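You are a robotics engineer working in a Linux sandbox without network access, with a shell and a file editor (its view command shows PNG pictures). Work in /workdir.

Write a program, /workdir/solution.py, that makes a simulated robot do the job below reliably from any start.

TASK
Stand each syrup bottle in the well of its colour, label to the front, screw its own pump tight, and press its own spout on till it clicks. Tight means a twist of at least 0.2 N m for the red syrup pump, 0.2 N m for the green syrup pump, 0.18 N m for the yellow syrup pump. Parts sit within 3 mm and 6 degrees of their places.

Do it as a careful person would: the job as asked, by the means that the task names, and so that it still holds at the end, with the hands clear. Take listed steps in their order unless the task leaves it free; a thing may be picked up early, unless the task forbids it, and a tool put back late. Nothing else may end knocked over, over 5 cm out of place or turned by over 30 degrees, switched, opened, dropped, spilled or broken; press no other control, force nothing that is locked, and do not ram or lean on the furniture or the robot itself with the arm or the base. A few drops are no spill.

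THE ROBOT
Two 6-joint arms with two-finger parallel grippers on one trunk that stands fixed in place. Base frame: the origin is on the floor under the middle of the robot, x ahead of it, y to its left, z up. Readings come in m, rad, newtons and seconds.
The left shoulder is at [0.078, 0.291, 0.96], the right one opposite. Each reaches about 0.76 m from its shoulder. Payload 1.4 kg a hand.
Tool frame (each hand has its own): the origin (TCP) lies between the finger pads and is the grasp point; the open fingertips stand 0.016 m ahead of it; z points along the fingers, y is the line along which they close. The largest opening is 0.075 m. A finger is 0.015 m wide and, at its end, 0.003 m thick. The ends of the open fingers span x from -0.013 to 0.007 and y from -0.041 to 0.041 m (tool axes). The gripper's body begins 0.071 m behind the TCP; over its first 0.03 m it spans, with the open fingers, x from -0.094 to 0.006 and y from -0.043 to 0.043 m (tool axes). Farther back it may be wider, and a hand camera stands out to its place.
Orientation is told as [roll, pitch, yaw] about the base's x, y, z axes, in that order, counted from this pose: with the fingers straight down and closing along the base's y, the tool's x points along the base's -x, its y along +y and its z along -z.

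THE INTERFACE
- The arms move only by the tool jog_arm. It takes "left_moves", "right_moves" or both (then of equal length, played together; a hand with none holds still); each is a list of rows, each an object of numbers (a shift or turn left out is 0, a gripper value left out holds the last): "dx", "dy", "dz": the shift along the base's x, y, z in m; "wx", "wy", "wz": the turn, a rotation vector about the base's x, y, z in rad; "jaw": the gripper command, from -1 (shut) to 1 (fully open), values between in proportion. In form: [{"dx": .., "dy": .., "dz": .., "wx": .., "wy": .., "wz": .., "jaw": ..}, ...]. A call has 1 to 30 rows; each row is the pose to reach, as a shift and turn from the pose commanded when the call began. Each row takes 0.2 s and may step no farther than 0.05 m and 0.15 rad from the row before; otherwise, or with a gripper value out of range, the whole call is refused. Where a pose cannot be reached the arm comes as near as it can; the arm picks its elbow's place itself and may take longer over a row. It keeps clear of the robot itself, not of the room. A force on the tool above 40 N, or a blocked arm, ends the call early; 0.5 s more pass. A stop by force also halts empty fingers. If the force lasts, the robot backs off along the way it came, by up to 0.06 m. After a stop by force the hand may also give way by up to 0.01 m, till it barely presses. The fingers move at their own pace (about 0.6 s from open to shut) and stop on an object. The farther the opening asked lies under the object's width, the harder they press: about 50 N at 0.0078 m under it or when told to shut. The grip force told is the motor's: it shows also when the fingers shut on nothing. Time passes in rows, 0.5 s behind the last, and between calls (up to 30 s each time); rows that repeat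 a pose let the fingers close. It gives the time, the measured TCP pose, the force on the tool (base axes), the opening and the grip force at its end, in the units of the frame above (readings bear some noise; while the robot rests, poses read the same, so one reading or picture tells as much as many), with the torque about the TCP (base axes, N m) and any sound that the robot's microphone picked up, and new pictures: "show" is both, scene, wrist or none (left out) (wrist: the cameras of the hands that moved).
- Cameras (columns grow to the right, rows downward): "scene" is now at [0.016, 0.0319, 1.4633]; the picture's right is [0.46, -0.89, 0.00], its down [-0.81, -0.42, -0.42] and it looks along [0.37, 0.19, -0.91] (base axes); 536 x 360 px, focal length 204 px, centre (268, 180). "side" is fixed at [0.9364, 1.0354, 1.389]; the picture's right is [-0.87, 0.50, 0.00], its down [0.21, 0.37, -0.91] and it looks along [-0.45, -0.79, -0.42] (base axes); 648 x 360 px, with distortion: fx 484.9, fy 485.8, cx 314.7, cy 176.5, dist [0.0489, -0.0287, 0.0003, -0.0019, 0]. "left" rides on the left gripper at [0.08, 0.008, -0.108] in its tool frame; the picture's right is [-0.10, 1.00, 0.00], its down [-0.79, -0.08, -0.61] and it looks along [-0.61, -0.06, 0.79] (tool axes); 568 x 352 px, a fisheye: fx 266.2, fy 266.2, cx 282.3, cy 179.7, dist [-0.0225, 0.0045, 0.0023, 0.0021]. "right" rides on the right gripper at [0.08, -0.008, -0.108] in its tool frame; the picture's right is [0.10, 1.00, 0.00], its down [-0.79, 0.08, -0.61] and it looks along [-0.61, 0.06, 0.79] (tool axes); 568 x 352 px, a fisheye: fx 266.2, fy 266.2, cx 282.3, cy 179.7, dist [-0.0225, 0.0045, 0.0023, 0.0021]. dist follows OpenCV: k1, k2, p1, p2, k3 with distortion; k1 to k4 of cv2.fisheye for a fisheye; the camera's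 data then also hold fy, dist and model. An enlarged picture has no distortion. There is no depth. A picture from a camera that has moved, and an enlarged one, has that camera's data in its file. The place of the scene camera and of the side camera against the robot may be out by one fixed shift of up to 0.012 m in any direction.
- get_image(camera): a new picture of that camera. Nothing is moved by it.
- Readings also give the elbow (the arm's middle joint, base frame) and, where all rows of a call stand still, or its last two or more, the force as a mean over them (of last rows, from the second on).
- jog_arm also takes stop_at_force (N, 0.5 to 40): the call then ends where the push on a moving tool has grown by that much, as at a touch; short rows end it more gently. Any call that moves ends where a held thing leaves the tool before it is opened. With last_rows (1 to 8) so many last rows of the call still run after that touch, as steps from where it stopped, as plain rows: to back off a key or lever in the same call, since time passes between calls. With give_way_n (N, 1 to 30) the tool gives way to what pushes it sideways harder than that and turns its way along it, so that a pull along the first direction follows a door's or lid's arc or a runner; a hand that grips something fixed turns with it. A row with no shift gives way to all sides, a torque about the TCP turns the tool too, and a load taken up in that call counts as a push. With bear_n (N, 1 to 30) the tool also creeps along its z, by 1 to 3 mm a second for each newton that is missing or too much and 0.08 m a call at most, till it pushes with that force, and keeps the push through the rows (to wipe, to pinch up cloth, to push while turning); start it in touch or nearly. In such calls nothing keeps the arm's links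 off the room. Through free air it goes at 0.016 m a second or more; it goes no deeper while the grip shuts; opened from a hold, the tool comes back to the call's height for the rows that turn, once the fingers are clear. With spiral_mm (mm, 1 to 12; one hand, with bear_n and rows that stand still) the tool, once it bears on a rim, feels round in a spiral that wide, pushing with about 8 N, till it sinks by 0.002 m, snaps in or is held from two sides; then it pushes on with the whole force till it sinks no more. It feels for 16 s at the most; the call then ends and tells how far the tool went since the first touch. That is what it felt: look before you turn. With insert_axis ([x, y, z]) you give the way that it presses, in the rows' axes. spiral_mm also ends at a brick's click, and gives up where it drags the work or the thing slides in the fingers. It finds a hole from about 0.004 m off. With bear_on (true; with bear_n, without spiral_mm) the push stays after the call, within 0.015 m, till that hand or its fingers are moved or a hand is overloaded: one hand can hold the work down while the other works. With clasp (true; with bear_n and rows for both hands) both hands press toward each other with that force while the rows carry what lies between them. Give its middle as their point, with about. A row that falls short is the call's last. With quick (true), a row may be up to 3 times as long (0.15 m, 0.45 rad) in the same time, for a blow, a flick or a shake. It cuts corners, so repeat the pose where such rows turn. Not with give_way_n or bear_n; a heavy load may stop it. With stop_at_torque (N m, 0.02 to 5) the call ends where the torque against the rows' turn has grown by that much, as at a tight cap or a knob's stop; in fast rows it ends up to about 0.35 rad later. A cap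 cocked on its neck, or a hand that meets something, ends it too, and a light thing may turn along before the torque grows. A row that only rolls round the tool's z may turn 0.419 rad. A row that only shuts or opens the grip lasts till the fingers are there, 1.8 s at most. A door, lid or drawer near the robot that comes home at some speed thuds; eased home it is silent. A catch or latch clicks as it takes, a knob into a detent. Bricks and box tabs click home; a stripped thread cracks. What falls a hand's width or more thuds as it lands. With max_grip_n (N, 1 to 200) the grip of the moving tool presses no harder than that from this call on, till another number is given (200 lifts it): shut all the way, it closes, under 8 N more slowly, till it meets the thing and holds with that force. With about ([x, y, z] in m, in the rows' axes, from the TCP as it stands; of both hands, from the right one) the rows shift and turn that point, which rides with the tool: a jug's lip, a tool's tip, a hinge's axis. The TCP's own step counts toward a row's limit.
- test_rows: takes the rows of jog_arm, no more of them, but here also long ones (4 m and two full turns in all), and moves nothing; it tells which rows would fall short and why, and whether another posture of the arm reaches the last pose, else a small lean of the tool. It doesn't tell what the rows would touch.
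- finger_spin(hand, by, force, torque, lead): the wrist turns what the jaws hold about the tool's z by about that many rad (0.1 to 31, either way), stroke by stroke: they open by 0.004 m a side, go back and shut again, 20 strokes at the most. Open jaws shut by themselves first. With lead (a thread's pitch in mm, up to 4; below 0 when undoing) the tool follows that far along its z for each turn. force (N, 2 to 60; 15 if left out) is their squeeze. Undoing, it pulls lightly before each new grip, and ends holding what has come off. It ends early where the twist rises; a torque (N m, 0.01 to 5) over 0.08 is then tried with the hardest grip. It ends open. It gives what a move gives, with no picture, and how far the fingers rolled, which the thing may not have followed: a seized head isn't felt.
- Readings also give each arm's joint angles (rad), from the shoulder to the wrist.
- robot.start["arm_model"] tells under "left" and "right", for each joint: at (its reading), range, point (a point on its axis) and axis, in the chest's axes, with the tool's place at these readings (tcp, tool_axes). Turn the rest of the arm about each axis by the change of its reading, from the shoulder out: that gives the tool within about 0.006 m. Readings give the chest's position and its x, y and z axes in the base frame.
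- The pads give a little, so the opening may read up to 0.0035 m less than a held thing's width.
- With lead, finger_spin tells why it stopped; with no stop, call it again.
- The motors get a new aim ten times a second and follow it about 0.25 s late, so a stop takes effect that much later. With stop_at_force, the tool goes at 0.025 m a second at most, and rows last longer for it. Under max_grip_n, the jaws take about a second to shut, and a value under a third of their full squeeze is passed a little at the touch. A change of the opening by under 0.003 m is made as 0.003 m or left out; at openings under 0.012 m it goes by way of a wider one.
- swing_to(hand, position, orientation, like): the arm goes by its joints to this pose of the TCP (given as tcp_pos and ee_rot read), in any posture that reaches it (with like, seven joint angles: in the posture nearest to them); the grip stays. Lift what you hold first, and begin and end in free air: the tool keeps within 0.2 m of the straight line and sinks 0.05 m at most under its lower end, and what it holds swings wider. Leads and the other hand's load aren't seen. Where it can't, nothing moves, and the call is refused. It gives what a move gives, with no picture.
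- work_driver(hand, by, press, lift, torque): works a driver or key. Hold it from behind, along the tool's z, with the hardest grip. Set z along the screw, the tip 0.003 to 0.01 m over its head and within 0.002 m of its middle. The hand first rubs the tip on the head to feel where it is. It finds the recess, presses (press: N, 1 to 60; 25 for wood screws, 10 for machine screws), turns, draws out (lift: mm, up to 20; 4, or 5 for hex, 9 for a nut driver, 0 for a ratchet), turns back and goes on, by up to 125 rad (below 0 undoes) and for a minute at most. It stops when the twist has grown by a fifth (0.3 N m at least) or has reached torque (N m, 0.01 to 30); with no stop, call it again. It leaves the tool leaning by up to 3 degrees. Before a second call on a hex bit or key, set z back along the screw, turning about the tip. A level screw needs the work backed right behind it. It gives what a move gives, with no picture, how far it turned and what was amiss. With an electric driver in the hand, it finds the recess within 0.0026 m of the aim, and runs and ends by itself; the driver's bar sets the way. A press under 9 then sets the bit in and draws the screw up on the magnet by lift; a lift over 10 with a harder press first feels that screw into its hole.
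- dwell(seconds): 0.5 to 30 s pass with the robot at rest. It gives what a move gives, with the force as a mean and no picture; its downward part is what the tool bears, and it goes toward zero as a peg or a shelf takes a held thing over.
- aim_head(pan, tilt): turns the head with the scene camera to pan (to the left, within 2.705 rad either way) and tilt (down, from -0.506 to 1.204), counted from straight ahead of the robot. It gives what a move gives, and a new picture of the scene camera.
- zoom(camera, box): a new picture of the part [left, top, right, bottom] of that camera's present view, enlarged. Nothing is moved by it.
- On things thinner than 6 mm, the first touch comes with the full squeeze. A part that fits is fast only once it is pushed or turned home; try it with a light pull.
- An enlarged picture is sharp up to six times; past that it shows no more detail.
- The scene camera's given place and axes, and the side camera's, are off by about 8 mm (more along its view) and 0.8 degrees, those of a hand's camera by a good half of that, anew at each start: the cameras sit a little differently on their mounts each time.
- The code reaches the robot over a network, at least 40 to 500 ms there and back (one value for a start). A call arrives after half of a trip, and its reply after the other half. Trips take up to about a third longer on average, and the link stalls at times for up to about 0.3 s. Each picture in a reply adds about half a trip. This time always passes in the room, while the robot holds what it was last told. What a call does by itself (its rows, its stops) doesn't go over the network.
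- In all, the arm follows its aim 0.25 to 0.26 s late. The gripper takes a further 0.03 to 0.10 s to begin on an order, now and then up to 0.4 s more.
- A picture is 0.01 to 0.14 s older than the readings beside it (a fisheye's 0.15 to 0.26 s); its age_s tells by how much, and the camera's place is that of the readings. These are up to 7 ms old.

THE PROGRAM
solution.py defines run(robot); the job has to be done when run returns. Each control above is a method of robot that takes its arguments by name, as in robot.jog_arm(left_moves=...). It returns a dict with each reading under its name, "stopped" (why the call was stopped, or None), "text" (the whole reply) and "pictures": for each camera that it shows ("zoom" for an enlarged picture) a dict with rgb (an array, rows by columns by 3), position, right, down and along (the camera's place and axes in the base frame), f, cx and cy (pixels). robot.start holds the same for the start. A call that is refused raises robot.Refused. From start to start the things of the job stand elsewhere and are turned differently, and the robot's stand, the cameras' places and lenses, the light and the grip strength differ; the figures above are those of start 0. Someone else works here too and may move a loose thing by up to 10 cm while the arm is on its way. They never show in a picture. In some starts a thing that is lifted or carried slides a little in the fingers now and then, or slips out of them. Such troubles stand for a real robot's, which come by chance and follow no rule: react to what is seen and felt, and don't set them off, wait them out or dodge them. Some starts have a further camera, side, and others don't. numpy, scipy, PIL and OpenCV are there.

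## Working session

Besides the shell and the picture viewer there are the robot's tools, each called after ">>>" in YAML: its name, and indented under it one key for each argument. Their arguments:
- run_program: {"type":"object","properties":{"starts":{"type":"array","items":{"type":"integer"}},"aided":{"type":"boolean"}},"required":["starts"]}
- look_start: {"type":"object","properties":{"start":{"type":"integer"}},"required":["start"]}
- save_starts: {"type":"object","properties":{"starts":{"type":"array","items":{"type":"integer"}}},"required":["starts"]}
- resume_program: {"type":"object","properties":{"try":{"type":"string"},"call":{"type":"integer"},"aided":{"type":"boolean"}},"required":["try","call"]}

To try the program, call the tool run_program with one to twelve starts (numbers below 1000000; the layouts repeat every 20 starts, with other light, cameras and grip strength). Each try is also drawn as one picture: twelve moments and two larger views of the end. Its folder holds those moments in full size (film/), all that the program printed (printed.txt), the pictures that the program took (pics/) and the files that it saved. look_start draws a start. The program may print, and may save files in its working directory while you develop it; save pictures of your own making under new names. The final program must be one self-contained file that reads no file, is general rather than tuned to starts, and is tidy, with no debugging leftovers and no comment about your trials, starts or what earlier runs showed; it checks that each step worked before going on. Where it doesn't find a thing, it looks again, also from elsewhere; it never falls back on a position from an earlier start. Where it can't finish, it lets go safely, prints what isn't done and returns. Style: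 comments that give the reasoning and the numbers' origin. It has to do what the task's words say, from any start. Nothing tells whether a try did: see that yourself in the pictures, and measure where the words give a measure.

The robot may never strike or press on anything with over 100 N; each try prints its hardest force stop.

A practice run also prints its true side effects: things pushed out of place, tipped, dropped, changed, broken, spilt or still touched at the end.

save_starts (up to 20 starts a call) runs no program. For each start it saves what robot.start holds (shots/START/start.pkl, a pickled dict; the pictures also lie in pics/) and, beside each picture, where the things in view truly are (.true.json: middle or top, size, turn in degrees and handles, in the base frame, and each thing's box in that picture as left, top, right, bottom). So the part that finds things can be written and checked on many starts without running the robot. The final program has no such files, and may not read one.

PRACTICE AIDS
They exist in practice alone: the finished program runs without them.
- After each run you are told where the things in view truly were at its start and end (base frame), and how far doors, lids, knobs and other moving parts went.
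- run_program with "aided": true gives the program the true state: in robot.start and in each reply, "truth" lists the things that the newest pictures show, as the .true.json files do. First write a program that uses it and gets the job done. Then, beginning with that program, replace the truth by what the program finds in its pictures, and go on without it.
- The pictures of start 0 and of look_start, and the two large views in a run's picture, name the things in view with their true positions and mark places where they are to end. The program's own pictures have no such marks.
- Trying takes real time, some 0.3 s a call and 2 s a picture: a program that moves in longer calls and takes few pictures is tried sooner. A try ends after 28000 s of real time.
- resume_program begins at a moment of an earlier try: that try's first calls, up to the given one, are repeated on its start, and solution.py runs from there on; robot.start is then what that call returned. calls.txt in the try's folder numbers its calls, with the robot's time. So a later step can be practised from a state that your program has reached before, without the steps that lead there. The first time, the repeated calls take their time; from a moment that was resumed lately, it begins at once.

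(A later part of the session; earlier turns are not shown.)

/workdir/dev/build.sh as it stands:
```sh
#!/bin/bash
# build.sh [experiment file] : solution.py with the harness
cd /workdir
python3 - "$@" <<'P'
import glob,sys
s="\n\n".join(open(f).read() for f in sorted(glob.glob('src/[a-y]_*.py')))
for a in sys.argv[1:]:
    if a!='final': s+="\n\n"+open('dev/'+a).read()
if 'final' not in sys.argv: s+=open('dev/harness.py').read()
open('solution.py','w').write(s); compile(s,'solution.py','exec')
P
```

View /workdir/tmp/a.png

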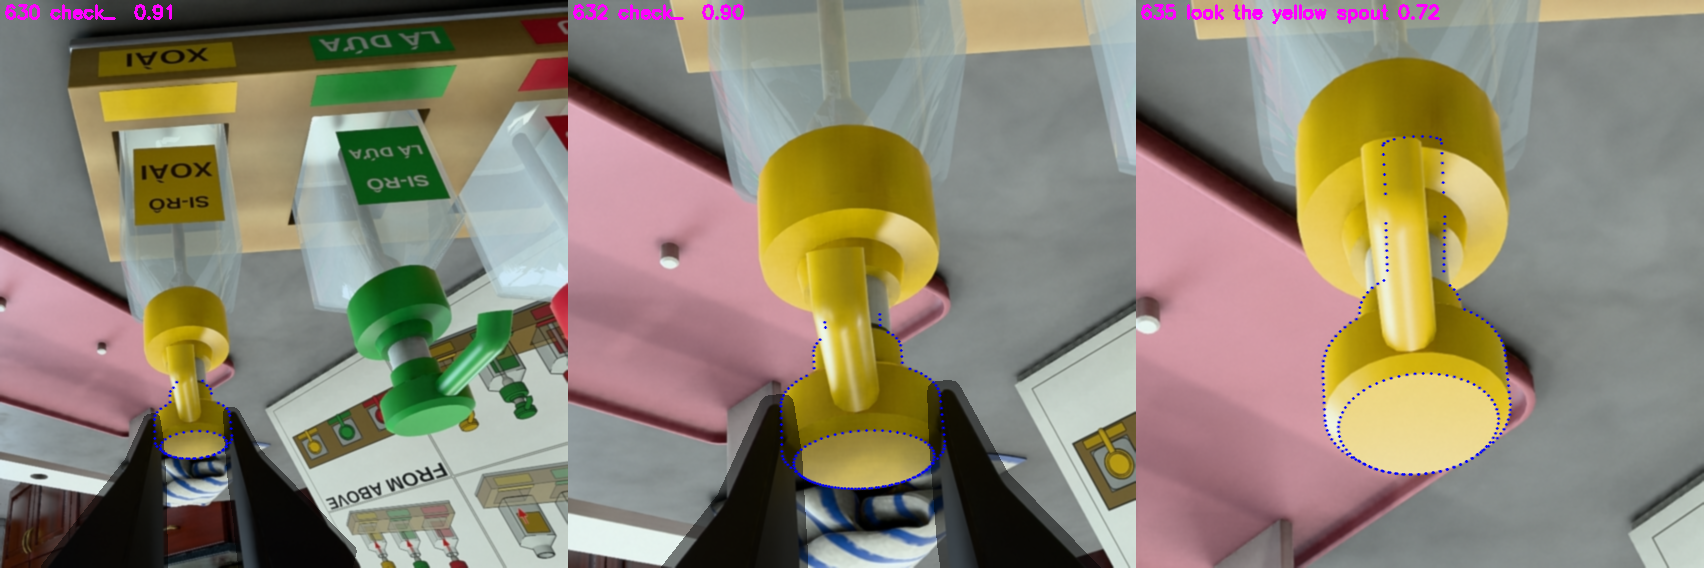

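```bash
cd /workdir; rm -rf tmp/src_v7; cp -r src tmp/src_v7; dev/build.sh
```

```text
(no output)
```

>>> run_program:
  starts: [144,145,146,147,148,149,150,151,158,160,163,165]

```text
start 144: the program ran to its end; ended at 2173 s after 947 calls; force stops 0; side effects: none; picture: runs/051_start144/film.png
truly, at the start (base frame, m): syrup stand middle [0.518, 0.104, 0.749], turned -93.0 degrees; red syrup bottle middle [0.468, 0.394, 0.794], turned -86.0 degrees; green syrup bottle middle [0.558, 0.32, 0.794], turned -86.0 degrees; yellow syrup bottle middle [0.388, 0.308, 0.794], turned -86.0 degrees; red syrup pump middle [0.57, -0.177, 0.807], turned -90.0 degrees; red pump spout middle [0.397, -0.093, 0.745], turned -90.0 degrees; green syrup pump middle [0.4, -0.177, 0.807], turned -90.0 degrees; green pump spout middle [0.482, -0.093, 0.745], turned -90.0 degrees; yellow syrup pump middle [0.485, -0.177, 0.807], turned -90.0 degrees; yellow pump spout middle [0.567, -0.093, 0.745], turned -90.0 degrees; syrup bottle tray middle [0.47, 0.354, 0.735], turned -86.0 degrees; syrup pump tray middle [0.485, -0.135, 0.781], turned -90.0 degrees
truly, at the end (base frame, m): syrup stand middle [0.518, 0.104, 0.749], turned -93.0 degrees; red syrup bottle middle [0.523, 0.189, 0.799], turned -95.0 degrees; green syrup bottle middle [0.518, 0.104, 0.799], turned -93.0 degrees; yellow syrup bottle middle [0.514, 0.02, 0.799], turned -93.0 degrees; red syrup pump middle [0.523, 0.189, 0.818], turned -108.0 degrees; red pump spout middle [0.508, 0.19, 0.889], turned -94.0 degrees; green syrup pump middle [0.518, 0.104, 0.818], turned -77.0 degrees; green pump spout middle [0.504, 0.105, 0.889], turned -93.0 degrees; yellow syrup pump middle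 [0.514, 0.02, 0.818], turned -63.0 degrees; yellow pump spout middle [0.499, 0.02, 0.889], turned -93.0 degrees; syrup bottle tray middle [0.47, 0.354, 0.736], turned -86.0 degrees
the red bottle has slid to the fingertips, and is put back
no arm can take the red pump to its place
no arm can take the red pump to its place
All three bottles are done.

start 145: the program ran to its end; ended at 1709 s after 869 calls; force stops 0; side effects: none; picture: runs/051_start145/film.png
truly, at the start (base frame, m): syrup stand middle [0.504, 0.044, 0.749], turned -138.0 degrees; red syrup bottle middle [0.506, 0.338, 0.794], turned -93.0 degrees; green syrup bottle middle [0.587, 0.254, 0.794], turned -93.0 degrees; yellow syrup bottle middle [0.417, 0.262, 0.794], turned -93.0 degrees; red syrup pump middle [0.622, -0.225, 0.807], turned -89.0 degrees; red pump spout middle [0.448, -0.144, 0.745], turned -89.0 degrees; green syrup pump middle [0.452, -0.228, 0.807], turned -89.0 degrees; green pump spout middle [0.546, -0.147, 0.745], turned 170.0 degrees; yellow syrup pump middle [0.537, -0.226, 0.807], turned -89.0 degrees; yellow pump spout middle [0.618, -0.141, 0.745], turned -89.0 degrees; syrup bottle tray middle [0.504, 0.298, 0.735], turned -93.0 degrees
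truly, at the end (base frame, m): syrup stand middle [0.504, 0.044, 0.749], turned -138.0 degrees; red syrup bottle middle [0.567, 0.101, 0.799], turned -138.0 degrees; green syrup bottle middle [0.504, 0.044, 0.799], turned -140.0 degrees; yellow syrup bottle middle [0.44, -0.013, 0.799], turned -140.0 degrees; red syrup pump middle [0.567, 0.101, 0.818], turned -94.0 degrees; red pump spout middle [0.557, 0.112, 0.889], turned -138.0 degrees; green syrup pump middle [0.504, 0.044, 0.818], turned -50.0 degrees; green pump spout middle [0.494, 0.055, 0.889], turned -138.0 degrees; yellow syrup pump middle [0.44, -0.013, 0.818], turned -50.0 degrees; yellow pump spout middle [0.431, -0.002, 0.889], turned -138.0 degrees; syrup bottle tray middle [0.504, 0.298, 0.736], turned -93.0 degrees
All three bottles are done.

start 146: the program ran to its end; ended at 1881 s after 845 calls; force stops 0; side effects: none; picture: runs/051_start146/film.png
truly, at the start (base frame, m): syrup stand middle [0.441, 0.068, 0.749], turned -65.0 degrees; red syrup bottle middle [0.474, 0.365, 0.794], turned -88.0 degrees; green syrup bottle middle [0.563, 0.288, 0.794], turned -88.0 degrees; yellow syrup bottle middle [0.393, 0.281, 0.794], turned -88.0 degrees; red syrup pump middle [0.574, -0.229, 0.807], turned -86.0 degrees; red pump spout middle [0.397, -0.156, 0.745], turned -86.0 degrees; green syrup pump middle [0.405, -0.239, 0.807], turned -86.0 degrees; green pump spout middle [0.482, -0.15, 0.745], turned -86.0 degrees; yellow syrup pump middle [0.49, -0.234, 0.807], turned -86.0 degrees; yellow pump spout middle [0.567, -0.145, 0.745], turned -86.0 degrees; syrup bottle tray middle [0.476, 0.325, 0.735], turned -88.0 degrees; syrup pump tray middle [0.487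, -0.192, 0.781], turned -86.0 degrees
truly, at the end (base frame, m): syrup stand middle [0.441, 0.068, 0.749], turned -65.0 degrees; red syrup bottle middle [0.405, 0.145, 0.799], turned -66.0 degrees; green syrup bottle middle [0.441, 0.068, 0.799], turned -67.0 degrees; yellow syrup bottle middle [0.478, -0.008, 0.799], turned -65.0 degrees; red syrup pump middle [0.405, 0.145, 0.818], turned -21.0 degrees; red pump spout middle [0.392, 0.139, 0.889], turned -66.0 degrees; green syrup pump middle [0.441, 0.068, 0.818], turned -37.0 degrees; green pump spout middle [0.428, 0.062, 0.889], turned -65.0 degrees; yellow syrup pump middle [0.478, -0.008, 0.818], turned -50.0 degrees; yellow pump spout middle [0.465, -0.014, 0.889], turned -65.0 degrees; syrup bottle tray middle [0.476, 0.325, 0.736], turned -88.0 degrees; syrup pump tray middle [0.488, -0.193, 0.781], turned -86.0 degrees
the rack is not where it was
the rack is not where it was
the rack is not where it was
the rack is not where it was
the rack is not where it was
the rack is not where it was
All three bottles are done.

start 147: the program ran to its end; ended at 1733 s after 834 calls; force stops 0; side effects: none; picture: runs/051_start147/film.png
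truly, at the start (base frame, m): syrup stand middle [0.481, 0.117, 0.749], turned -67.0 degrees; red syrup bottle middle [0.479, 0.419, 0.794], turned -96.0 degrees; green syrup bottle middle [0.555, 0.331, 0.794], turned -96.0 degrees; yellow syrup bottle middle [0.386, 0.348, 0.794], turned -96.0 degrees; red syrup pump middle [0.577, -0.18, 0.807], turned -90.0 degrees; red pump spout middle [0.404, -0.097, 0.745], turned -90.0 degrees; green syrup pump middle [0.407, -0.181, 0.807], turned -90.0 degrees; green pump spout middle [0.494, -0.097, 0.745], turned 19.0 degrees; yellow syrup pump middle [0.492, -0.18, 0.807], turned -90.0 degrees; yellow pump spout middle [0.574, -0.096, 0.745], turned -90.0 degrees; syrup bottle tray middle [0.475, 0.379, 0.735], turned -96.0 degrees; syrup pump tray middle [0.492, -0.138, 0.781], turned -90.0 degrees
truly, at the end (base frame, m): syrup stand middle [0.481, 0.117, 0.749], turned -67.0 degrees; red syrup bottle middle [0.447, 0.195, 0.799], turned -69.0 degrees; green syrup bottle middle [0.481, 0.117, 0.799], turned -69.0 degrees; yellow syrup bottle middle [0.514, 0.038, 0.799], turned -67.0 degrees; red syrup pump middle [0.447, 0.195, 0.818], turned -69.0 degrees; red pump spout middle [0.434, 0.189, 0.889], turned -67.0 degrees; green syrup pump middle [0.481, 0.117, 0.818], turned -39.0 degrees; green pump spout middle [0.467, 0.111, 0.889], turned -67.0 degrees; yellow syrup pump middle [0.514, 0.038, 0.818], turned -52.0 degrees; yellow pump spout middle [0.501, 0.033, 0.889], turned -66.0 degrees; syrup bottle tray middle [0.475, 0.379, 0.735], turned -96.0 degrees
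All three bottles are done.

start 148: the program ran to its end; ended at 1674 s after 872 calls; force stops 0; side effects: none; picture: runs/051_start148/film.png
truly, at the start (base frame, m): syrup stand middle [0.446, 0.067, 0.749], turned 26.0 degrees; red syrup bottle middle [0.495, 0.362, 0.794], turned -85.0 degrees; green syrup bottle middle [0.586, 0.29, 0.794], turned -85.0 degrees; yellow syrup bottle middle [0.417, 0.275, 0.794], turned -85.0 degrees; red syrup pump middle [0.567, -0.211, 0.807], turned -88.0 degrees; red pump spout middle [0.392, -0.133, 0.745], turned -88.0 degrees; green syrup pump middle [0.397, -0.217, 0.807], turned -88.0 degrees; green pump spout middle [0.477, -0.13, 0.745], turned -88.0 degrees; yellow syrup pump middle [0.482, -0.214, 0.807], turned -88.0 degrees; yellow pump spout middle [0.562, -0.127, 0.745], turned -88.0 degrees; syrup bottle tray middle [0.498, 0.322, 0.735], turned -85.0 degrees
truly, at the end (base frame, m): syrup stand middle [0.446, 0.067, 0.749], turned 26.0 degrees; red syrup bottle middle [0.37, 0.03, 0.799], turned 24.0 degrees; green syrup bottle middle [0.446, 0.067, 0.799], turned 25.0 degrees; yellow syrup bottle middle [0.523, 0.105, 0.799], turned 25.0 degrees; red syrup pump middle [0.37, 0.03, 0.818], turned -66.0 degrees; red pump spout middle [0.376, 0.017, 0.889], turned 26.0 degrees; green syrup pump middle [0.446, 0.067, 0.818], turned -51.0 degrees; green pump spout middle [0.452, 0.054, 0.889], turned 26.0 degrees; yellow syrup pump middle [0.523, 0.105, 0.818], turned -111.0 degrees; yellow pump spout middle [0.53, 0.092, 0.889], turned 28.0 degrees; syrup bottle tray middle [0.498, 0.322, 0.736], turned -85.0 degrees
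All three bottles are done.

start 149: the program ran to its end; ended at 1680 s after 821 calls; force stops 0; side effects: none; picture: runs/051_start149/film.png
truly, at the start (base frame, m): syrup stand middle [0.437, 0.11, 0.749], turned -131.0 degrees; red syrup bottle middle [0.475, 0.425, 0.794], turned -86.0 degrees; green syrup bottle middle [0.566, 0.352, 0.794], turned -86.0 degrees; yellow syrup bottle middle [0.396, 0.338, 0.794], turned -86.0 degrees; red syrup pump middle [0.57, -0.177, 0.807], turned -90.0 degrees; red pump spout middle [0.397, -0.093, 0.745], turned -90.0 degrees; green syrup pump middle [0.4, -0.177, 0.807], turned -90.0 degrees; green pump spout middle [0.476, -0.095, 0.745], turned -128.0 degrees; yellow syrup pump middle [0.485, -0.177, 0.807], turned -90.0 degrees; yellow pump spout middle [0.567, -0.093, 0.745], turned -90.0 degrees; syrup bottle tray middle [0.478, 0.385, 0.735], turned -86.0 degrees; syrup pump tray middle [0.485, -0.135, 0.781], turned -90.0 degrees
truly, at the end (base frame, m): syrup stand middle [0.438, 0.11, 0.749], turned -131.0 degrees; red syrup bottle middle [0.493, 0.174, 0.799], turned -133.0 degrees; green syrup bottle middle [0.438, 0.11, 0.799], turned -132.0 degrees; yellow syrup bottle middle [0.382, 0.046, 0.799], turned -131.0 degrees; red syrup pump middle [0.493, 0.174, 0.818], turned -58.0 degrees; red pump spout middle [0.482, 0.184, 0.889], turned -131.0 degrees; green syrup pump middle [0.438, 0.11, 0.818], turned -42.0 degrees; green pump spout middle [0.427, 0.12, 0.889], turned -131.0 degrees; yellow syrup pump middle [0.382, 0.046, 0.818], turned -41.0 degrees; yellow pump spout middle [0.371, 0.055, 0.889], turned -132.0 degrees; syrup bottle tray middle [0.478, 0.385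, 0.736], turned -86.0 degrees
no arm can take the red pump to its place
no arm can take the red pump to its place
All three bottles are done.

start 150: the program ran to its end; ended at 1531 s after 836 calls; force stops 0; side effects: none; picture: runs/051_start150/film.png
truly, at the start (base frame, m): syrup stand middle [0.445, 0.164, 0.749], turned -87.0 degrees; red syrup bottle middle [0.423, 0.465, 0.794], turned -97.0 degrees; green syrup bottle middle [0.497, 0.375, 0.794], turned -97.0 degrees; yellow syrup bottle middle [0.329, 0.396, 0.794], turned -97.0 degrees; red syrup pump middle [0.527, -0.135, 0.807], turned -93.0 degrees; red pump spout middle [0.358, -0.043, 0.745], turned -93.0 degrees; green syrup pump middle [0.357, -0.127, 0.807], turned -93.0 degrees; green pump spout middle [0.443, -0.047, 0.745], turned -93.0 degrees; yellow syrup pump middle [0.442, -0.131, 0.807], turned -93.0 degrees; yellow pump spout middle [0.528, -0.051, 0.745], turned -93.0 degrees; syrup pump tray middle [0.444, -0.089, 0.781], turned -93.0 degrees; syrup bottle tray middle [0.418, 0.425, 0.735], turned -97.0 degrees
truly, at the end (base frame, m): syrup stand middle [0.445, 0.164, 0.749], turned -87.0 degrees; red syrup bottle middle [0.441, 0.248, 0.799], turned -90.0 degrees; green syrup bottle middle [0.445, 0.163, 0.799], turned -89.0 degrees; yellow syrup bottle middle [0.45, 0.078, 0.799], turned -88.0 degrees; red syrup pump middle [0.441, 0.248, 0.818], turned -132.0 degrees; red pump spout middle [0.427, 0.248, 0.889], turned -88.0 degrees; green syrup pump middle [0.445, 0.163, 0.818], turned -104.0 degrees; green pump spout middle [0.431, 0.163, 0.889], turned -87.0 degrees; yellow syrup pump middle [0.45, 0.078, 0.818], turned -43.0 degrees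; yellow pump spout middle [0.435, 0.078, 0.889], turned -87.0 degrees; syrup bottle tray middle [0.418, 0.425, 0.736], turned -97.0 degrees
All three bottles are done.

start 151: the program ran to its end; ended at 2132 s after 913 calls; force stops 0; side effects: none; picture: runs/051_start151/film.png
truly, at the start (base frame, m): syrup stand middle [0.388, 0.147, 0.749], turned 0.0 degrees; red syrup bottle middle [0.446, 0.401, 0.794], turned -86.0 degrees; green syrup bottle middle [0.537, 0.328, 0.794], turned -86.0 degrees; yellow syrup bottle middle [0.368, 0.315, 0.794], turned -86.0 degrees; red syrup pump middle [0.529, -0.186, 0.807], turned -93.0 degrees; red pump spout middle [0.36, -0.094, 0.745], turned -93.0 degrees; green syrup pump middle [0.359, -0.178, 0.807], turned -93.0 degrees; green pump spout middle [0.446, -0.095, 0.745], turned 149.0 degrees; yellow syrup pump middle [0.444, -0.182, 0.807], turned -93.0 degrees; yellow pump spout middle [0.53, -0.102, 0.745], turned -93.0 degrees; syrup bottle tray middle [0.449, 0.361, 0.735], turned -86.0 degrees; syrup pump tray middle [0.446, -0.14, 0.781], turned -93.0 degrees
truly, at the end (base frame, m): syrup stand middle [0.388, 0.147, 0.749], turned 0.0 degrees; red syrup bottle middle [0.303, 0.147, 0.799], turned -1.0 degrees; green syrup bottle middle [0.388, 0.147, 0.799], turned -2.0 degrees; yellow syrup bottle middle [0.472, 0.147, 0.799], turned 0.0 degrees; red syrup pump middle [0.303, 0.147, 0.818], turned -31.0 degrees; red pump spout middle [0.303, 0.133, 0.889], turned 1.0 degrees; green syrup pump middle [0.388, 0.147, 0.818], turned -48.0 degrees; green pump spout middle [0.388, 0.133, 0.889], turned 0.0 degrees; yellow syrup pump middle [0.472, 0.147, 0.818], turned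 -72.0 degrees; yellow pump spout middle [0.472, 0.132, 0.889], turned -1.0 degrees; syrup bottle tray middle [0.449, 0.361, 0.735], turned -86.0 degrees
All three bottles are done.

start 158: the program ran to its end; ended at 1959 s after 911 calls; force stops 0; side effects: none; picture: runs/051_start158/film.png
truly, at the start (base frame, m): syrup stand middle [0.483, 0.059, 0.749], turned 148.0 degrees; red syrup bottle middle [0.495, 0.352, 0.794], turned -94.0 degrees; green syrup bottle middle [0.575, 0.267, 0.794], turned -94.0 degrees; yellow syrup bottle middle [0.405, 0.278, 0.794], turned -94.0 degrees; red syrup pump middle [0.581, -0.222, 0.807], turned -93.0 degrees; red pump spout middle [0.413, -0.129, 0.745], turned -93.0 degrees; green syrup pump middle [0.412, -0.213, 0.807], turned -93.0 degrees; green pump spout middle [0.498, -0.133, 0.745], turned -93.0 degrees; yellow syrup pump middle [0.497, -0.217, 0.807], turned -93.0 degrees; yellow pump spout middle [0.583, -0.138, 0.745], turned -93.0 degrees; syrup bottle tray middle [0.493, 0.312, 0.735], turned -94.0 degrees; syrup pump tray middle [0.499, -0.175, 0.781], turned -93.0 degrees
truly, at the end (base frame, m): syrup stand middle [0.483, 0.059, 0.749], turned 148.0 degrees; red syrup bottle middle [0.556, 0.014, 0.799], turned 148.0 degrees; green syrup bottle middle [0.483, 0.059, 0.799], turned 146.0 degrees; yellow syrup bottle middle [0.411, 0.104, 0.799], turned 146.0 degrees; red syrup pump middle [0.556, 0.014, 0.818], turned -93.0 degrees; red pump spout middle [0.564, 0.027, 0.889], turned 146.0 degrees; green syrup pump middle [0.483, 0.059, 0.818], turned -49.0 degrees; green pump spout middle [0.491, 0.072, 0.889], turned 149.0 degrees; yellow syrup pump middle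 [0.411, 0.104, 0.818], turned -49.0 degrees; yellow pump spout middle [0.418, 0.117, 0.889], turned 148.0 degrees; syrup bottle tray middle [0.493, 0.312, 0.736], turned -94.0 degrees
All three bottles are done.

start 160: the program ran to its end; ended at 1795 s after 922 calls; force stops 0; side effects: none; picture: runs/051_start160/film.png
truly, at the start (base frame, m): syrup stand middle [0.437, 0.131, 0.749], turned -140.0 degrees; red syrup bottle middle [0.436, 0.424, 0.794], turned -83.0 degrees; green syrup bottle middle [0.531, 0.356, 0.794], turned -83.0 degrees; yellow syrup bottle middle [0.363, 0.334, 0.794], turned -83.0 degrees; red syrup pump middle [0.532, -0.193, 0.807], turned -90.0 degrees; red pump spout middle [0.36, -0.108, 0.745], turned -90.0 degrees; green syrup pump middle [0.362, -0.192, 0.807], turned -90.0 degrees; green pump spout middle [0.473, -0.108, 0.745], turned 173.0 degrees; yellow syrup pump middle [0.447, -0.192, 0.807], turned -90.0 degrees; yellow pump spout middle [0.53, -0.109, 0.745], turned -90.0 degrees; syrup pump tray middle [0.448, -0.15, 0.781], turned -90.0 degrees; syrup bottle tray middle [0.442, 0.384, 0.735], turned -83.0 degrees
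truly, at the end (base frame, m): syrup stand middle [0.437, 0.131, 0.749], turned -140.0 degrees; red syrup bottle middle [0.502, 0.186, 0.799], turned -141.0 degrees; green syrup bottle middle [0.437, 0.131, 0.799], turned -141.0 degrees; yellow syrup bottle middle [0.371, 0.076, 0.799], turned -140.0 degrees; red syrup pump middle [0.502, 0.186, 0.818], turned -34.0 degrees; red pump spout middle [0.493, 0.197, 0.889], turned -140.0 degrees; green syrup pump middle [0.437, 0.131, 0.818], turned -52.0 degrees; green pump spout middle [0.427, 0.142, 0.889], turned -139.0 degrees; yellow syrup pump middle [0.371, 0.076, 0.818], turned -49.0 degrees; yellow pump spout middle [0.362, 0.087, 0.889], turned -139.0 degrees; syrup bottle tray middle [0.442, 0.384, 0.736], turned -83.0 degrees
no arm can take the red pump to its place
no arm can take the red pump to its place
the green spout is on its stem, but has not clicked
All three bottles are done.

start 163: the program ran to its end; ended at 1600 s after 839 calls; force stops 0; side effects: none; picture: runs/051_start163/film.png
truly, at the start (base frame, m): syrup stand middle [0.48, 0.014, 0.749], turned -139.0 degrees; red syrup bottle middle [0.493, 0.319, 0.794], turned -87.0 degrees; green syrup bottle middle [0.582, 0.244, 0.794], turned -87.0 degrees; yellow syrup bottle middle [0.412, 0.235, 0.794], turned -87.0 degrees; red syrup pump middle [0.587, -0.269, 0.807], turned -94.0 degrees; red pump spout middle [0.42, -0.173, 0.745], turned -94.0 degrees; green syrup pump middle [0.417, -0.257, 0.807], turned -94.0 degrees; green pump spout middle [0.515, -0.196, 0.745], turned -77.0 degrees; yellow syrup pump middle [0.502, -0.263, 0.807], turned -94.0 degrees; yellow pump spout middle [0.59, -0.185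, 0.745], turned -94.0 degrees; syrup pump tray middle [0.505, -0.221, 0.781], turned -94.0 degrees; syrup bottle tray middle [0.495, 0.279, 0.735], turned -87.0 degrees
truly, at the end (base frame, m): syrup stand middle [0.48, 0.014, 0.749], turned -139.0 degrees; red syrup bottle middle [0.544, 0.069, 0.799], turned -140.0 degrees; green syrup bottle middle [0.48, 0.014, 0.799], turned -141.0 degrees; yellow syrup bottle middle [0.415, -0.041, 0.799], turned -141.0 degrees; red syrup pump middle [0.544, 0.069, 0.818], turned -97.0 degrees; red pump spout middle [0.535, 0.08, 0.889], turned -139.0 degrees; green syrup pump middle [0.48, 0.014, 0.818], turned -51.0 degrees; green pump spout middle [0.47, 0.025, 0.889], turned -139.0 degrees; yellow syrup pump middle [0.415, -0.041, 0.818], turned -50.0 degrees; yellow pump spout middle [0.405, -0.03, 0.889], turned -140.0 degrees; syrup bottle tray middle [0.495, 0.279, 0.736], turned -87.0 degrees; syrup pump tray middle [0.506, -0.221, 0.782], turned -94.0 degrees
All three bottles are done.

start 165: the program ran to its end; ended at 1753 s after 857 calls; force stops 0; side effects: none; picture: runs/051_start165/film.png
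truly, at the start (base frame, m): syrup stand middle [0.504, 0.044, 0.749], turned -138.0 degrees; red syrup bottle middle [0.506, 0.338, 0.794], turned -93.0 degrees; green syrup bottle middle [0.587, 0.254, 0.794], turned -93.0 degrees; yellow syrup bottle middle [0.417, 0.262, 0.794], turned -93.0 degrees; red syrup pump middle [0.622, -0.225, 0.807], turned -89.0 degrees; red pump spout middle [0.448, -0.144, 0.745], turned -89.0 degrees; green syrup pump middle [0.452, -0.228, 0.807], turned -89.0 degrees; green pump spout middle [0.546, -0.147, 0.745], turned 170.0 degrees; yellow syrup pump middle [0.537, -0.226, 0.807], turned -89.0 degrees; yellow pump spout middle [0.618, -0.141, 0.745], turned -89.0 degrees; syrup bottle tray middle [0.504, 0.298, 0.735], turned -93.0 degrees
truly, at the end (base frame, m): syrup stand middle [0.504, 0.044, 0.749], turned -138.0 degrees; red syrup bottle middle [0.567, 0.101, 0.799], turned -139.0 degrees; green syrup bottle middle [0.504, 0.044, 0.799], turned -138.0 degrees; yellow syrup bottle middle [0.441, -0.013, 0.799], turned -139.0 degrees; red syrup pump middle [0.567, 0.101, 0.818], turned -110.0 degrees; red pump spout middle [0.558, 0.111, 0.889], turned -139.0 degrees; green syrup pump middle [0.504, 0.044, 0.818], turned -48.0 degrees; green pump spout middle [0.495, 0.055, 0.889], turned -139.0 degrees; yellow syrup pump middle [0.441, -0.013, 0.818], turned -50.0 degrees; yellow pump spout middle [0.431, -0.002, 0.889], turned -139.0 degrees; syrup bottle tray middle [0.504, 0.298, 0.736], turned -93.0 degrees
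All three bottles are done.
```

```bash
cd /workdir; grep -n "STEP\|SAID\|first_look the rack\|the rack f" runs/051_start146/log.txt | cut -c1-180 | sed -n 1,90p
```

```text
22:  fit13 #16 seek the rack f572 score 0.84 shown 1.00 m 0.76 d [0.09 2.32 2.45] [-0.85 -0.29 -1.05] 0.20s
23:  fit14 #16 seek the rack f572 score 0.84 shown 1.00 m 0.75 d [1.69 1.2  2.94] [-0.85 -0.27 -1.07] 0.23s
24:  fit15 #16 seek the rack f572 score 0.84 shown 1.00 m 0.76 d [2.41 1.69 2.7 ] [-0.78 -0.28  0.72] 0.21s
25:  fit16 #16 seek the rack f572 score 0.69 shown 1.00 m 0.56 d [-0.82  0.13  0.9 ] [-0.62 -0.94 -0.75] 0.22s
26:  fit17 #16 seek the rack f572 score 0.69 shown 1.00 m 0.57 d [ 0.04 -0.25  2.31] [-0.64 -1.04 -0.67] 0.22s
27:  fit18 #16 seek the rack f572 score 0.57 shown 1.00 m 0.48 d [ 5.68  1.13 -0.15] [-0.9   1.15 -1.18] 0.22s
28:  fit19 #16 seek the rack f572 score 0.68 shown 1.00 m 0.56 d [-2.79 -1.13  1.89] [-0.76 -1.26 -2.18] 0.23s
29:  fit20 #16 seek the rack f572 score 0.58 shown 1.00 m 0.49 d [ 5.85  1.48 -0.12] [-0.9   1.15 -0.43] 0.22s
30:  fit21 #16 seek the rack f604 score 0.60 shown 1.00 m 0.53 d [14.97  6.12  5.76] [-0.7   1.01  1.17] 0.20s
74:  fit65 #19 track the rack f572 score 0.98 shown 1.00 m 0.85 d [-3.19  3.08  5.34] [-0.8  -0.11  0.04] 0.48s
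81:STEP take #19 the yellow bottle [395.55 271.14 734.  ] left az 2 tilt 40
93:STEP into_well #30 the yellow bottle to the stand [477.8  -21.55 739.  ] left az 26 tilt 40
128:  fit92 #55 track the rack f572 score 0.98 shown 1.00 m 0.85 d [-3.68  2.77  5.28] [-0.86 -0.12  0.01] 0.45s
134:STEP take #55 the green bottle [565.92 275.76 734.  ] left az 2 tilt 30
146:STEP into_well #66 the green bottle to the stand [442.44  55.62 739.  ] left az 25 tilt 30
181:  fit118 #91 track the rack f572 score 0.98 shown 1.00 m 0.85 d [-3.67  2.79  5.29] [-0.85 -0.1  -0.  ] 0.50s
186:STEP take #91 the red bottle [477.92 353.37 734.  ] left az 2 tilt 30
199:STEP into_well #103 the red bottle to the stand [406.79 132.79 739.  ] left az 25 tilt 30
234:  fit143 #128 track the rack f572 score 0.99 shown 1.00 m 0.85 d [-3.65  2.74  5.24] [-0.79 -0.13  0.01] 0.48s
238:STEP take #128 the red pump [ 574.86 -246.15  833.  ] right az 18 tilt 35
240:  fit147 #130 first_look the rack f425 score 0.21 shown 0.94 m 0.37 d [16.42 24.85 11.79] [-3.47  3.04  5.39] 0.61s
241:SAID the rack is not where it was
247:  fit152 #134 seek the rack f572 score 0.98 shown 1.00 m 0.85 d [-3.15  2.4   4.49] [-0.87 -0.18  0.03] 0.54s
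248:  fit153 #134 seek the rack f572 score 0.99 shown 1.00 m 0.85 d [-0.97  3.93  4.56] [-0.85 -0.18 -0.96] 0.52s
249:  fit154 #134 seek the rack f572 score 0.98 shown 1.00 m 0.85 d [0.8  2.74 4.77] [-0.84 -0.14 -0.99] 0.44s
250:  fit155 #134 seek the rack f572 score 0.00 shown 1.00 m 0.49 d [3.87 2.93 4.57] [-1.67  0.12 -0.97] 0.52s
251:  fit156 #134 seek the rack f572 score 0.98 shown 1.00 m 0.85 d [1.38 3.33 4.72] [-0.84 -0.16  0.78] 0.43s
252:  fit157 #134 seek the rack f572 score 0.00 shown 1.00 m 0.49 d [5.3  2.17 5.16] [-1.67  0.19 -0.95] 0.51s
253:  fit158 #134 seek the rack f604 score 0.14 shown 1.00 m 0.45 d [-5.88  4.26  4.7 ] [-0.67  0.21 -0.  ] 0.51s
254:  fit159 #134 seek the rack f604 score 0.02 shown 1.00 m 0.40 d [-0.06  0.23  0.24] [-0.54 -0.06  0.81] 0.53s
255:  fit160 #134 seek the rack f572 score 0.00 shown 1.00 m 0.35 d [ 1.8   0.98 -2.11] [-1.35  0.03 -0.23] 0.45s
256:  fit161 #134 seek the rack f572 score 0.00 shown 1.00 m 0.49 d [2.54 0.69 4.25] [-1.73  0.11 -2.63] 0.48s
257:STEP take #134 the red pump [ 574.86 -246.16  833.  ] right az 33 tilt 40
259:  fit162 #136 first_look the rack f366 score 0.05 shown 1.00 m 0.34 d [22.77 39.3   1.44] [-2.29 -6.21  2.07] 0.75s
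260:SAID the rack is not where it was
266:  fit167 #140 seek the rack f572 score 0.98 shown 1.00 m 0.85 d [-3.2   2.45  4.54] [-0.87 -0.17  0.02] 0.53s
267:  fit168 #140 seek the rack f572 score 0.98 shown 1.00 m 0.84 d [-1.02  3.87  4.6 ] [-0.86 -0.15 -0.98] 0.51s
268:  fit169 #140 seek the rack f572 score 0.98 shown 1.00 m 0.85 d [0.72 2.8  4.87] [-0.85 -0.13 -0.99] 0.46s
269:  fit170 #140 seek the rack f572 score 0.00 shown 1.00 m 0.46 d [3.52 2.91 5.14] [-1.16  0.51 -1.24] 0.55s
270:  fit171 #140 seek the rack f572 score 0.98 shown 1.00 m 0.85 d [1.28 3.46 4.87] [-0.84 -0.14  0.78] 0.45s
271:  fit172 #140 seek the rack f572 score 0.00 shown 1.00 m 0.46 d [4.97 2.26 5.84] [-1.14  0.53 -1.22] 0.59s
272:  fit173 #140 seek the rack f604 score 0.03 shown 1.00 m 0.41 d [-0.4   0.32  0.93] [-0.4   0.18  0.64] 0.57s
273:  fit174 #140 seek the rack f604 score 0.09 shown 1.00 m 0.44 d [-6.84  2.4   3.2 ] [-0.85 -0.23  0.43] 0.53s
274:  fit175 #140 seek the rack f572 score 0.00 shown 1.00 m 0.35 d [ 8.32  0.9  -1.36] [-1.    1.59 -1.03] 0.43s
275:  fit176 #140 seek the rack f572 score 0.00 shown 1.00 m 0.47 d [2.24 0.65 4.94] [-1.13  0.52 -2.95] 0.53s
276:STEP take #140 the green pump [ 405.07 -254.86  833.  ] right az 3 tilt 35
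278:  fit177 #142 first_look the rack f471 score 0.00 shown 1.00 m 0.30 d [37.69 -4.53 11.  ] [-3.38  0.35 -2.34] 0.84s
279:SAID the rack is not where it was
285:  fit182 #146 seek the rack f572 score 0.98 shown 1.00 m 0.85 d [-3.09  2.39  4.41] [-0.84 -0.17  0.01] 0.51s
286:  fit183 #146 seek the rack f572 score 0.98 shown 1.00 m 0.85 d [-0.96  3.99  4.6 ] [-0.81 -0.16 -0.98] 0.50s
287:  fit184 #146 seek the rack f572 score 0.98 shown 1.00 m 0.85 d [0.75 2.66 4.75] [-0.82 -0.14 -0.99] 0.47s
288:  fit185 #146 seek the rack f572 score 0.00 shown 1.00 m 0.46 d [4.04 2.77 4.59] [-1.15  0.31 -1.17] 0.55s
289:  fit186 #146 seek the rack f572 score 0.98 shown 1.00 m 0.85 d [1.42 3.39 4.78] [-0.85 -0.15  0.78] 0.48s
290:  fit187 #146 seek the rack f572 score 0.00 shown 1.00 m 0.47 d [5.43 1.65 4.88] [-1.07  0.41 -1.21] 0.59s
291:  fit188 #146 seek the rack f572 score 0.00 shown 1.00 m 0.47 d [2.76 0.39 4.21] [-1.18  0.38 -2.89] 0.55s
292:  fit189 #146 seek the rack f604 score 0.00 shown 1.00 m 0.45 d [1.13 2.2  1.57] [-0.76  0.49  1.7 ] 0.56s
293:  fit190 #146 seek the rack f604 score 0.15 shown 0.87 m 0.42 d [-1.61 -7.89 -0.56] [-0.14 -2.5  -6.6 ] 0.58s
294:  fit191 #146 seek the rack f572 score 0.00 shown 0.99 m 0.34 d [-0.42  0.41  0.63] [-0.66 -0.17 -0.41] 0.59s
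295:STEP take #146 the green pump [ 405.07 -254.84  833.  ] right az 3 tilt 40
297:  fit192 #148 first_look the rack f495 score 0.00 shown 1.00 m 0.37 d [43.43 -5.23  3.49] [-2.99  6.18 -2.59] 0.80s
298:SAID the rack is not where it was
304:  fit197 #152 seek the rack f572 score 0.98 shown 1.00 m 0.84 d [-3.1   2.41  4.46] [-0.87 -0.15  0.01] 0.53s
305:  fit198 #152 seek the rack f572 score 0.98 shown 1.00 m 0.85 d [-0.85  4.02  4.59] [-0.85 -0.14 -0.99] 0.52s
306:  fit199 #152 seek the rack f572 score 0.98 shown 1.00 m 0.84 d [0.71 2.72 4.83] [-0.85 -0.12 -1.  ] 0.43s
307:  fit200 #152 seek the rack f572 score 0.00 shown 1.00 m 0.48 d [4.13 2.72 4.47] [-1.42  0.35 -1.21] 0.50s
308:  fit201 #152 seek the rack f572 score 0.98 shown 1.00 m 0.85 d [1.49 3.4  4.89] [-0.84 -0.13  0.77] 0.48s
309:  fit202 #152 seek the rack f572 score 0.00 shown 1.00 m 0.48 d [5.23 1.88 5.27] [-1.47  0.44 -1.25] 0.56s
310:  fit203 #152 seek the rack f604 score 0.12 shown 1.00 m 0.47 d [-3.36  2.99  4.69] [-0.72  0.01  0.14] 0.56s
311:  fit204 #152 seek the rack f604 score 0.10 shown 1.00 m 0.46 d [-6.89  4.3   4.31] [-0.78  0.06  1.02] 0.55s
312:  fit205 #152 seek the rack f572 score 0.00 shown 1.00 m 0.48 d [2.61 0.67 4.65] [-1.41  0.29 -2.85] 0.55s
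313:  fit206 #152 seek the rack f572 score 0.00 shown 1.00 m 0.36 d [-2.68  0.06  1.12] [-0.57  0.29  0.18] 0.56s
314:STEP take #152 the yellow pump [ 489.98 -250.5   833.  ] right az 3 tilt 35
316:  fit207 #154 first_look the rack f451 score 0.07 shown 0.95 m 0.37 d [32.35 22.73  3.98] [-0.17  3.03 -0.64] 0.79s
317:SAID the rack is not where it was
323:  fit212 #158 seek the rack f572 score 0.98 shown 1.00 m 0.85 d [-3.2   2.45  4.56] [-0.85 -0.17  0.02] 0.46s
324:  fit213 #158 seek the rack f572 score 0.98 shown 1.00 m 0.85 d [-1.03  4.04  4.67] [-0.84 -0.16 -0.98] 0.47s
325:  fit214 #158 seek the rack f572 score 0.98 shown 1.00 m 0.85 d [0.66 2.7  4.87] [-0.84 -0.14 -0.99] 0.44s
326:  fit215 #158 seek the rack f572 score 0.00 shown 1.00 m 0.48 d [3.95 2.63 4.48] [-1.37  0.38 -1.29] 0.53s
327:  fit216 #158 seek the rack f572 score 0.98 shown 1.00 m 0.85 d [1.38 3.51 4.95] [-0.82 -0.15  0.78] 0.44s
328:  fit217 #158 seek the rack f572 score 0.00 shown 1.00 m 0.47 d [4.93 1.74 5.33] [-1.24  0.5  -1.35] 0.51s
329:  fit218 #158 seek the rack f604 score 0.14 shown 1.00 m 0.45 d [-7.52  3.8   4.08] [-0.69 -0.1   0.34] 0.52s
330:  fit219 #158 seek the rack f604 score 0.03 shown 1.00 m 0.42 d [-1.1   1.26  1.28] [-0.3   0.24  0.47] 0.56s
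331:  fit220 #158 seek the rack f572 score 0.00 shown 1.00 m 0.48 d [2.29 0.65 4.67] [-1.39  0.42 -2.94] 0.54s
332:  fit221 #158 seek the rack f572 score 0.00 shown 1.00 m 0.36 d [ 3.07 -0.47  0.81] [-0.35  0.11  0.02] 0.56s
333:STEP take #158 the yellow pump [ 489.98 -250.51  833.  ] right az -12 tilt 35
335:  fit222 #160 first_look the rack f377 score 0.24 shown 0.86 m 0.46 d [18.81 25.39 13.7 ] [ 2.66  4.42 -0.51] 0.80s
336:SAID the rack is not where it was
342:  fit227 #164 seek the rack f572 score 0.98 shown 1.00 m 0.85 d [-3.09  2.38  4.39] [-0.87 -0.17  0.01] 0.44s
343:  fit228 #164 seek the rack f572 score 0.98 shown 1.00 m 0.85 d [-0.92  4.01  4.64] [-0.85 -0.14 -0.98] 0.47s
344:  fit229 #164 seek the rack f572 score 0.98 shown 1.00 m 0.86 d [0.78 2.75 4.82] [-0.83 -0.14 -0.98] 0.47s
```

```bash
cd /workdir; grep -n "first_look" runs/051_start146/log.txt | cut -c1-150 | head -24; cd dev; python3 fv.py 051_start146 147 177 207; cat fv.py
```

```text
83:  fit72 #21 first_look the yellow bottle f556 score 0.98 shown 1.00 m 0.56 d [-1.46  8.    6.55] [-2.42 -1.66  1.93] 0.39s
96:  fit78 #32 first_look the stand f307 score 0.82 shown 0.63 m 0.90 d [-8.35 -5.86 -5.84] [-1.5   2.46  0.78] 0.63s
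136:  fit98 #57 first_look the green bottle f556 score 0.99 shown 1.00 m 0.70 d [-0.75  9.84 -0.76] [ 2.38 -1.11 -0.45] 0.51s
149:  fit104 #68 first_look the stand f314 score 0.94 shown 0.76 m 0.87 d [ -8.24 -10.77  -0.8 ] [-1.79  2.13 -0.73] 0.63s
188:  fit123 #93 first_look the red bottle f556 score 1.00 shown 1.00 m 0.69 d [-0.84  9.87  0.63] [ 2.12 -1.05 -0.43] 0.39s
202:  fit129 #105 first_look the stand f335 score 0.97 shown 0.76 m 0.82 d [-5.27 -7.16 -2.3 ] [-1.48  1.41  0.37] 0.62s
240:  fit147 #130 first_look the rack f425 score 0.21 shown 0.94 m 0.37 d [16.42 24.85 11.79] [-3.47  3.04  5.39] 0.61s
259:  fit162 #136 first_look the rack f366 score 0.05 shown 1.00 m 0.34 d [22.77 39.3   1.44] [-2.29 -6.21  2.07] 0.75s
278:  fit177 #142 first_look the rack f471 score 0.00 shown 1.00 m 0.30 d [37.69 -4.53 11.  ] [-3.38  0.35 -2.34] 0.84s
297:  fit192 #148 first_look the rack f495 score 0.00 shown 1.00 m 0.37 d [43.43 -5.23  3.49] [-2.99  6.18 -2.59] 0.80s
316:  fit207 #154 first_look the rack f451 score 0.07 shown 0.95 m 0.37 d [32.35 22.73  3.98] [-0.17  3.03 -0.64] 0.79s
335:  fit222 #160 first_look the rack f377 score 0.24 shown 0.86 m 0.46 d [18.81 25.39 13.7 ] [ 2.66  4.42 -0.51] 0.80s
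354:  fit237 #166 first_look the rack f335 score 0.97 shown 0.66 m 0.89 d [14.63 26.49 20.65] [  0.02 -11.01  -1.96] 0.83s
377:  fit250 #185 first_look the stand f410 score 0.92 shown 0.83 m 0.80 d [-6.38 41.54  5.98] [ 7.49  0.15 -0.34] 0.91s
428:  fit284 #217 first_look the stand f396 score 0.89 shown 1.00 m 0.79 d [ 0.57  3.95 -0.87] [0.46 0.56 0.26] 0.74s
573:  fit330 #344 first_look the rack f563 score 0.97 shown 1.00 m 0.78 d [ 18.38 -23.96   2.22] [-5.54 -3.93  1.33] 0.57s
596:  fit343 #363 first_look the stand f338 score 0.90 shown 0.93 m 0.81 d [-2.3  30.76 12.28] [ 8.36 -0.12 -0.47] 0.92s
650:  fit381 #396 first_look the stand f360 score 0.84 shown 0.97 m 0.77 d [-1.45 -2.81  0.69] [-0.31  0.5   0.07] 0.91s
806:  fit429 #533 first_look the rack f534 score 1.00 shown 0.79 m 0.84 d [ 14.4  -25.8   -1.35] [-6.65 -2.54  1.28] 0.38s
829:  fit442 #552 first_look the stand f407 score 0.87 shown 0.92 m 0.80 d [ 2.48 23.42 10.83] [ 4.89 -0.24 -0.42] 1.24s
882:  fit480 #584 first_look the stand f497 score 0.85 shown 0.96 m 0.76 d [-3.78 -6.97 -8.22] [-2.04  0.59  1.2 ] 1.21s
1042:  fit526 #726 first_look the yellow spout f888 score 0.99 shown 1.00 m 0.96 d [  4.62 -10.14   4.57] [-1.52 -1.83 -0.28] 0.33s
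1056:  fit532 #738 first_look the stand f433 score 0.91 shown 0.96 m 0.86 d [-4.17 19.18  9.35] [ 4.2   0.48 -0.64] 1.04s
1102:  fit559 #767 first_look the green spout f791 score 0.91 shown 1.00 m 0.87 d [  8.2  -14.06  -1.23] [-2.73 -1.17  0.29] 0.25s
# fv.py RUN fit indices... : draws the fits
from lib import *
import sys,os
def load(run):
    f=open(glob.glob(f'/workdir/runs/{run}*/fits.pkl')[0],'rb'); F=[];P={}
    while True:
        try: x=pickle.load(f)
        except Exception: return F,P
        if x[0]=='pic': P[x[1]]=x[2]
        elif x[0]=='fit': F.append(x[1])
        else: return x
def view_of(F,P,i):
    n,name,sh,E,free,tries,f,op=F[i]; p=dict(P[n]); p['rgb']=cv2.imdecode(p['rgb'],1); v=View(p)
    v.open=cv2.imdecode(op,0) if bytes(op[1:4])==b'PNG' else np.unpackbits(op)[:v.open.size].reshape(v.open.shape)
    return v,name,[Piece(np.float64(x[0]),*x[1:]) for x in sh],E,free,tries,Fit(*(tuple(f)+(0,))[:4])
if __name__=='__main__':
    F,P=load(sys.argv[1]); ims=[]; a=sys.argv[2:]; idx=[]
    for x in a: idx+=list(range(int(x.split('-')[0]),int(x.split('-')[-1])+1))
    for i in idx:
        if i>=len(F): break
        v,name,sh,E,free,tries,f=view_of(F,P,i)
        ims.append(draw(v,[(sh,f.pose if f.pose is not None else E)],f'{i} {name} {f.score:.2f}'))
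    n=len(ims); grid(ims,min(n,3) if n<=6 else 4,1 if n<=3 else 0.8 if n<=6 else 0.62)
```

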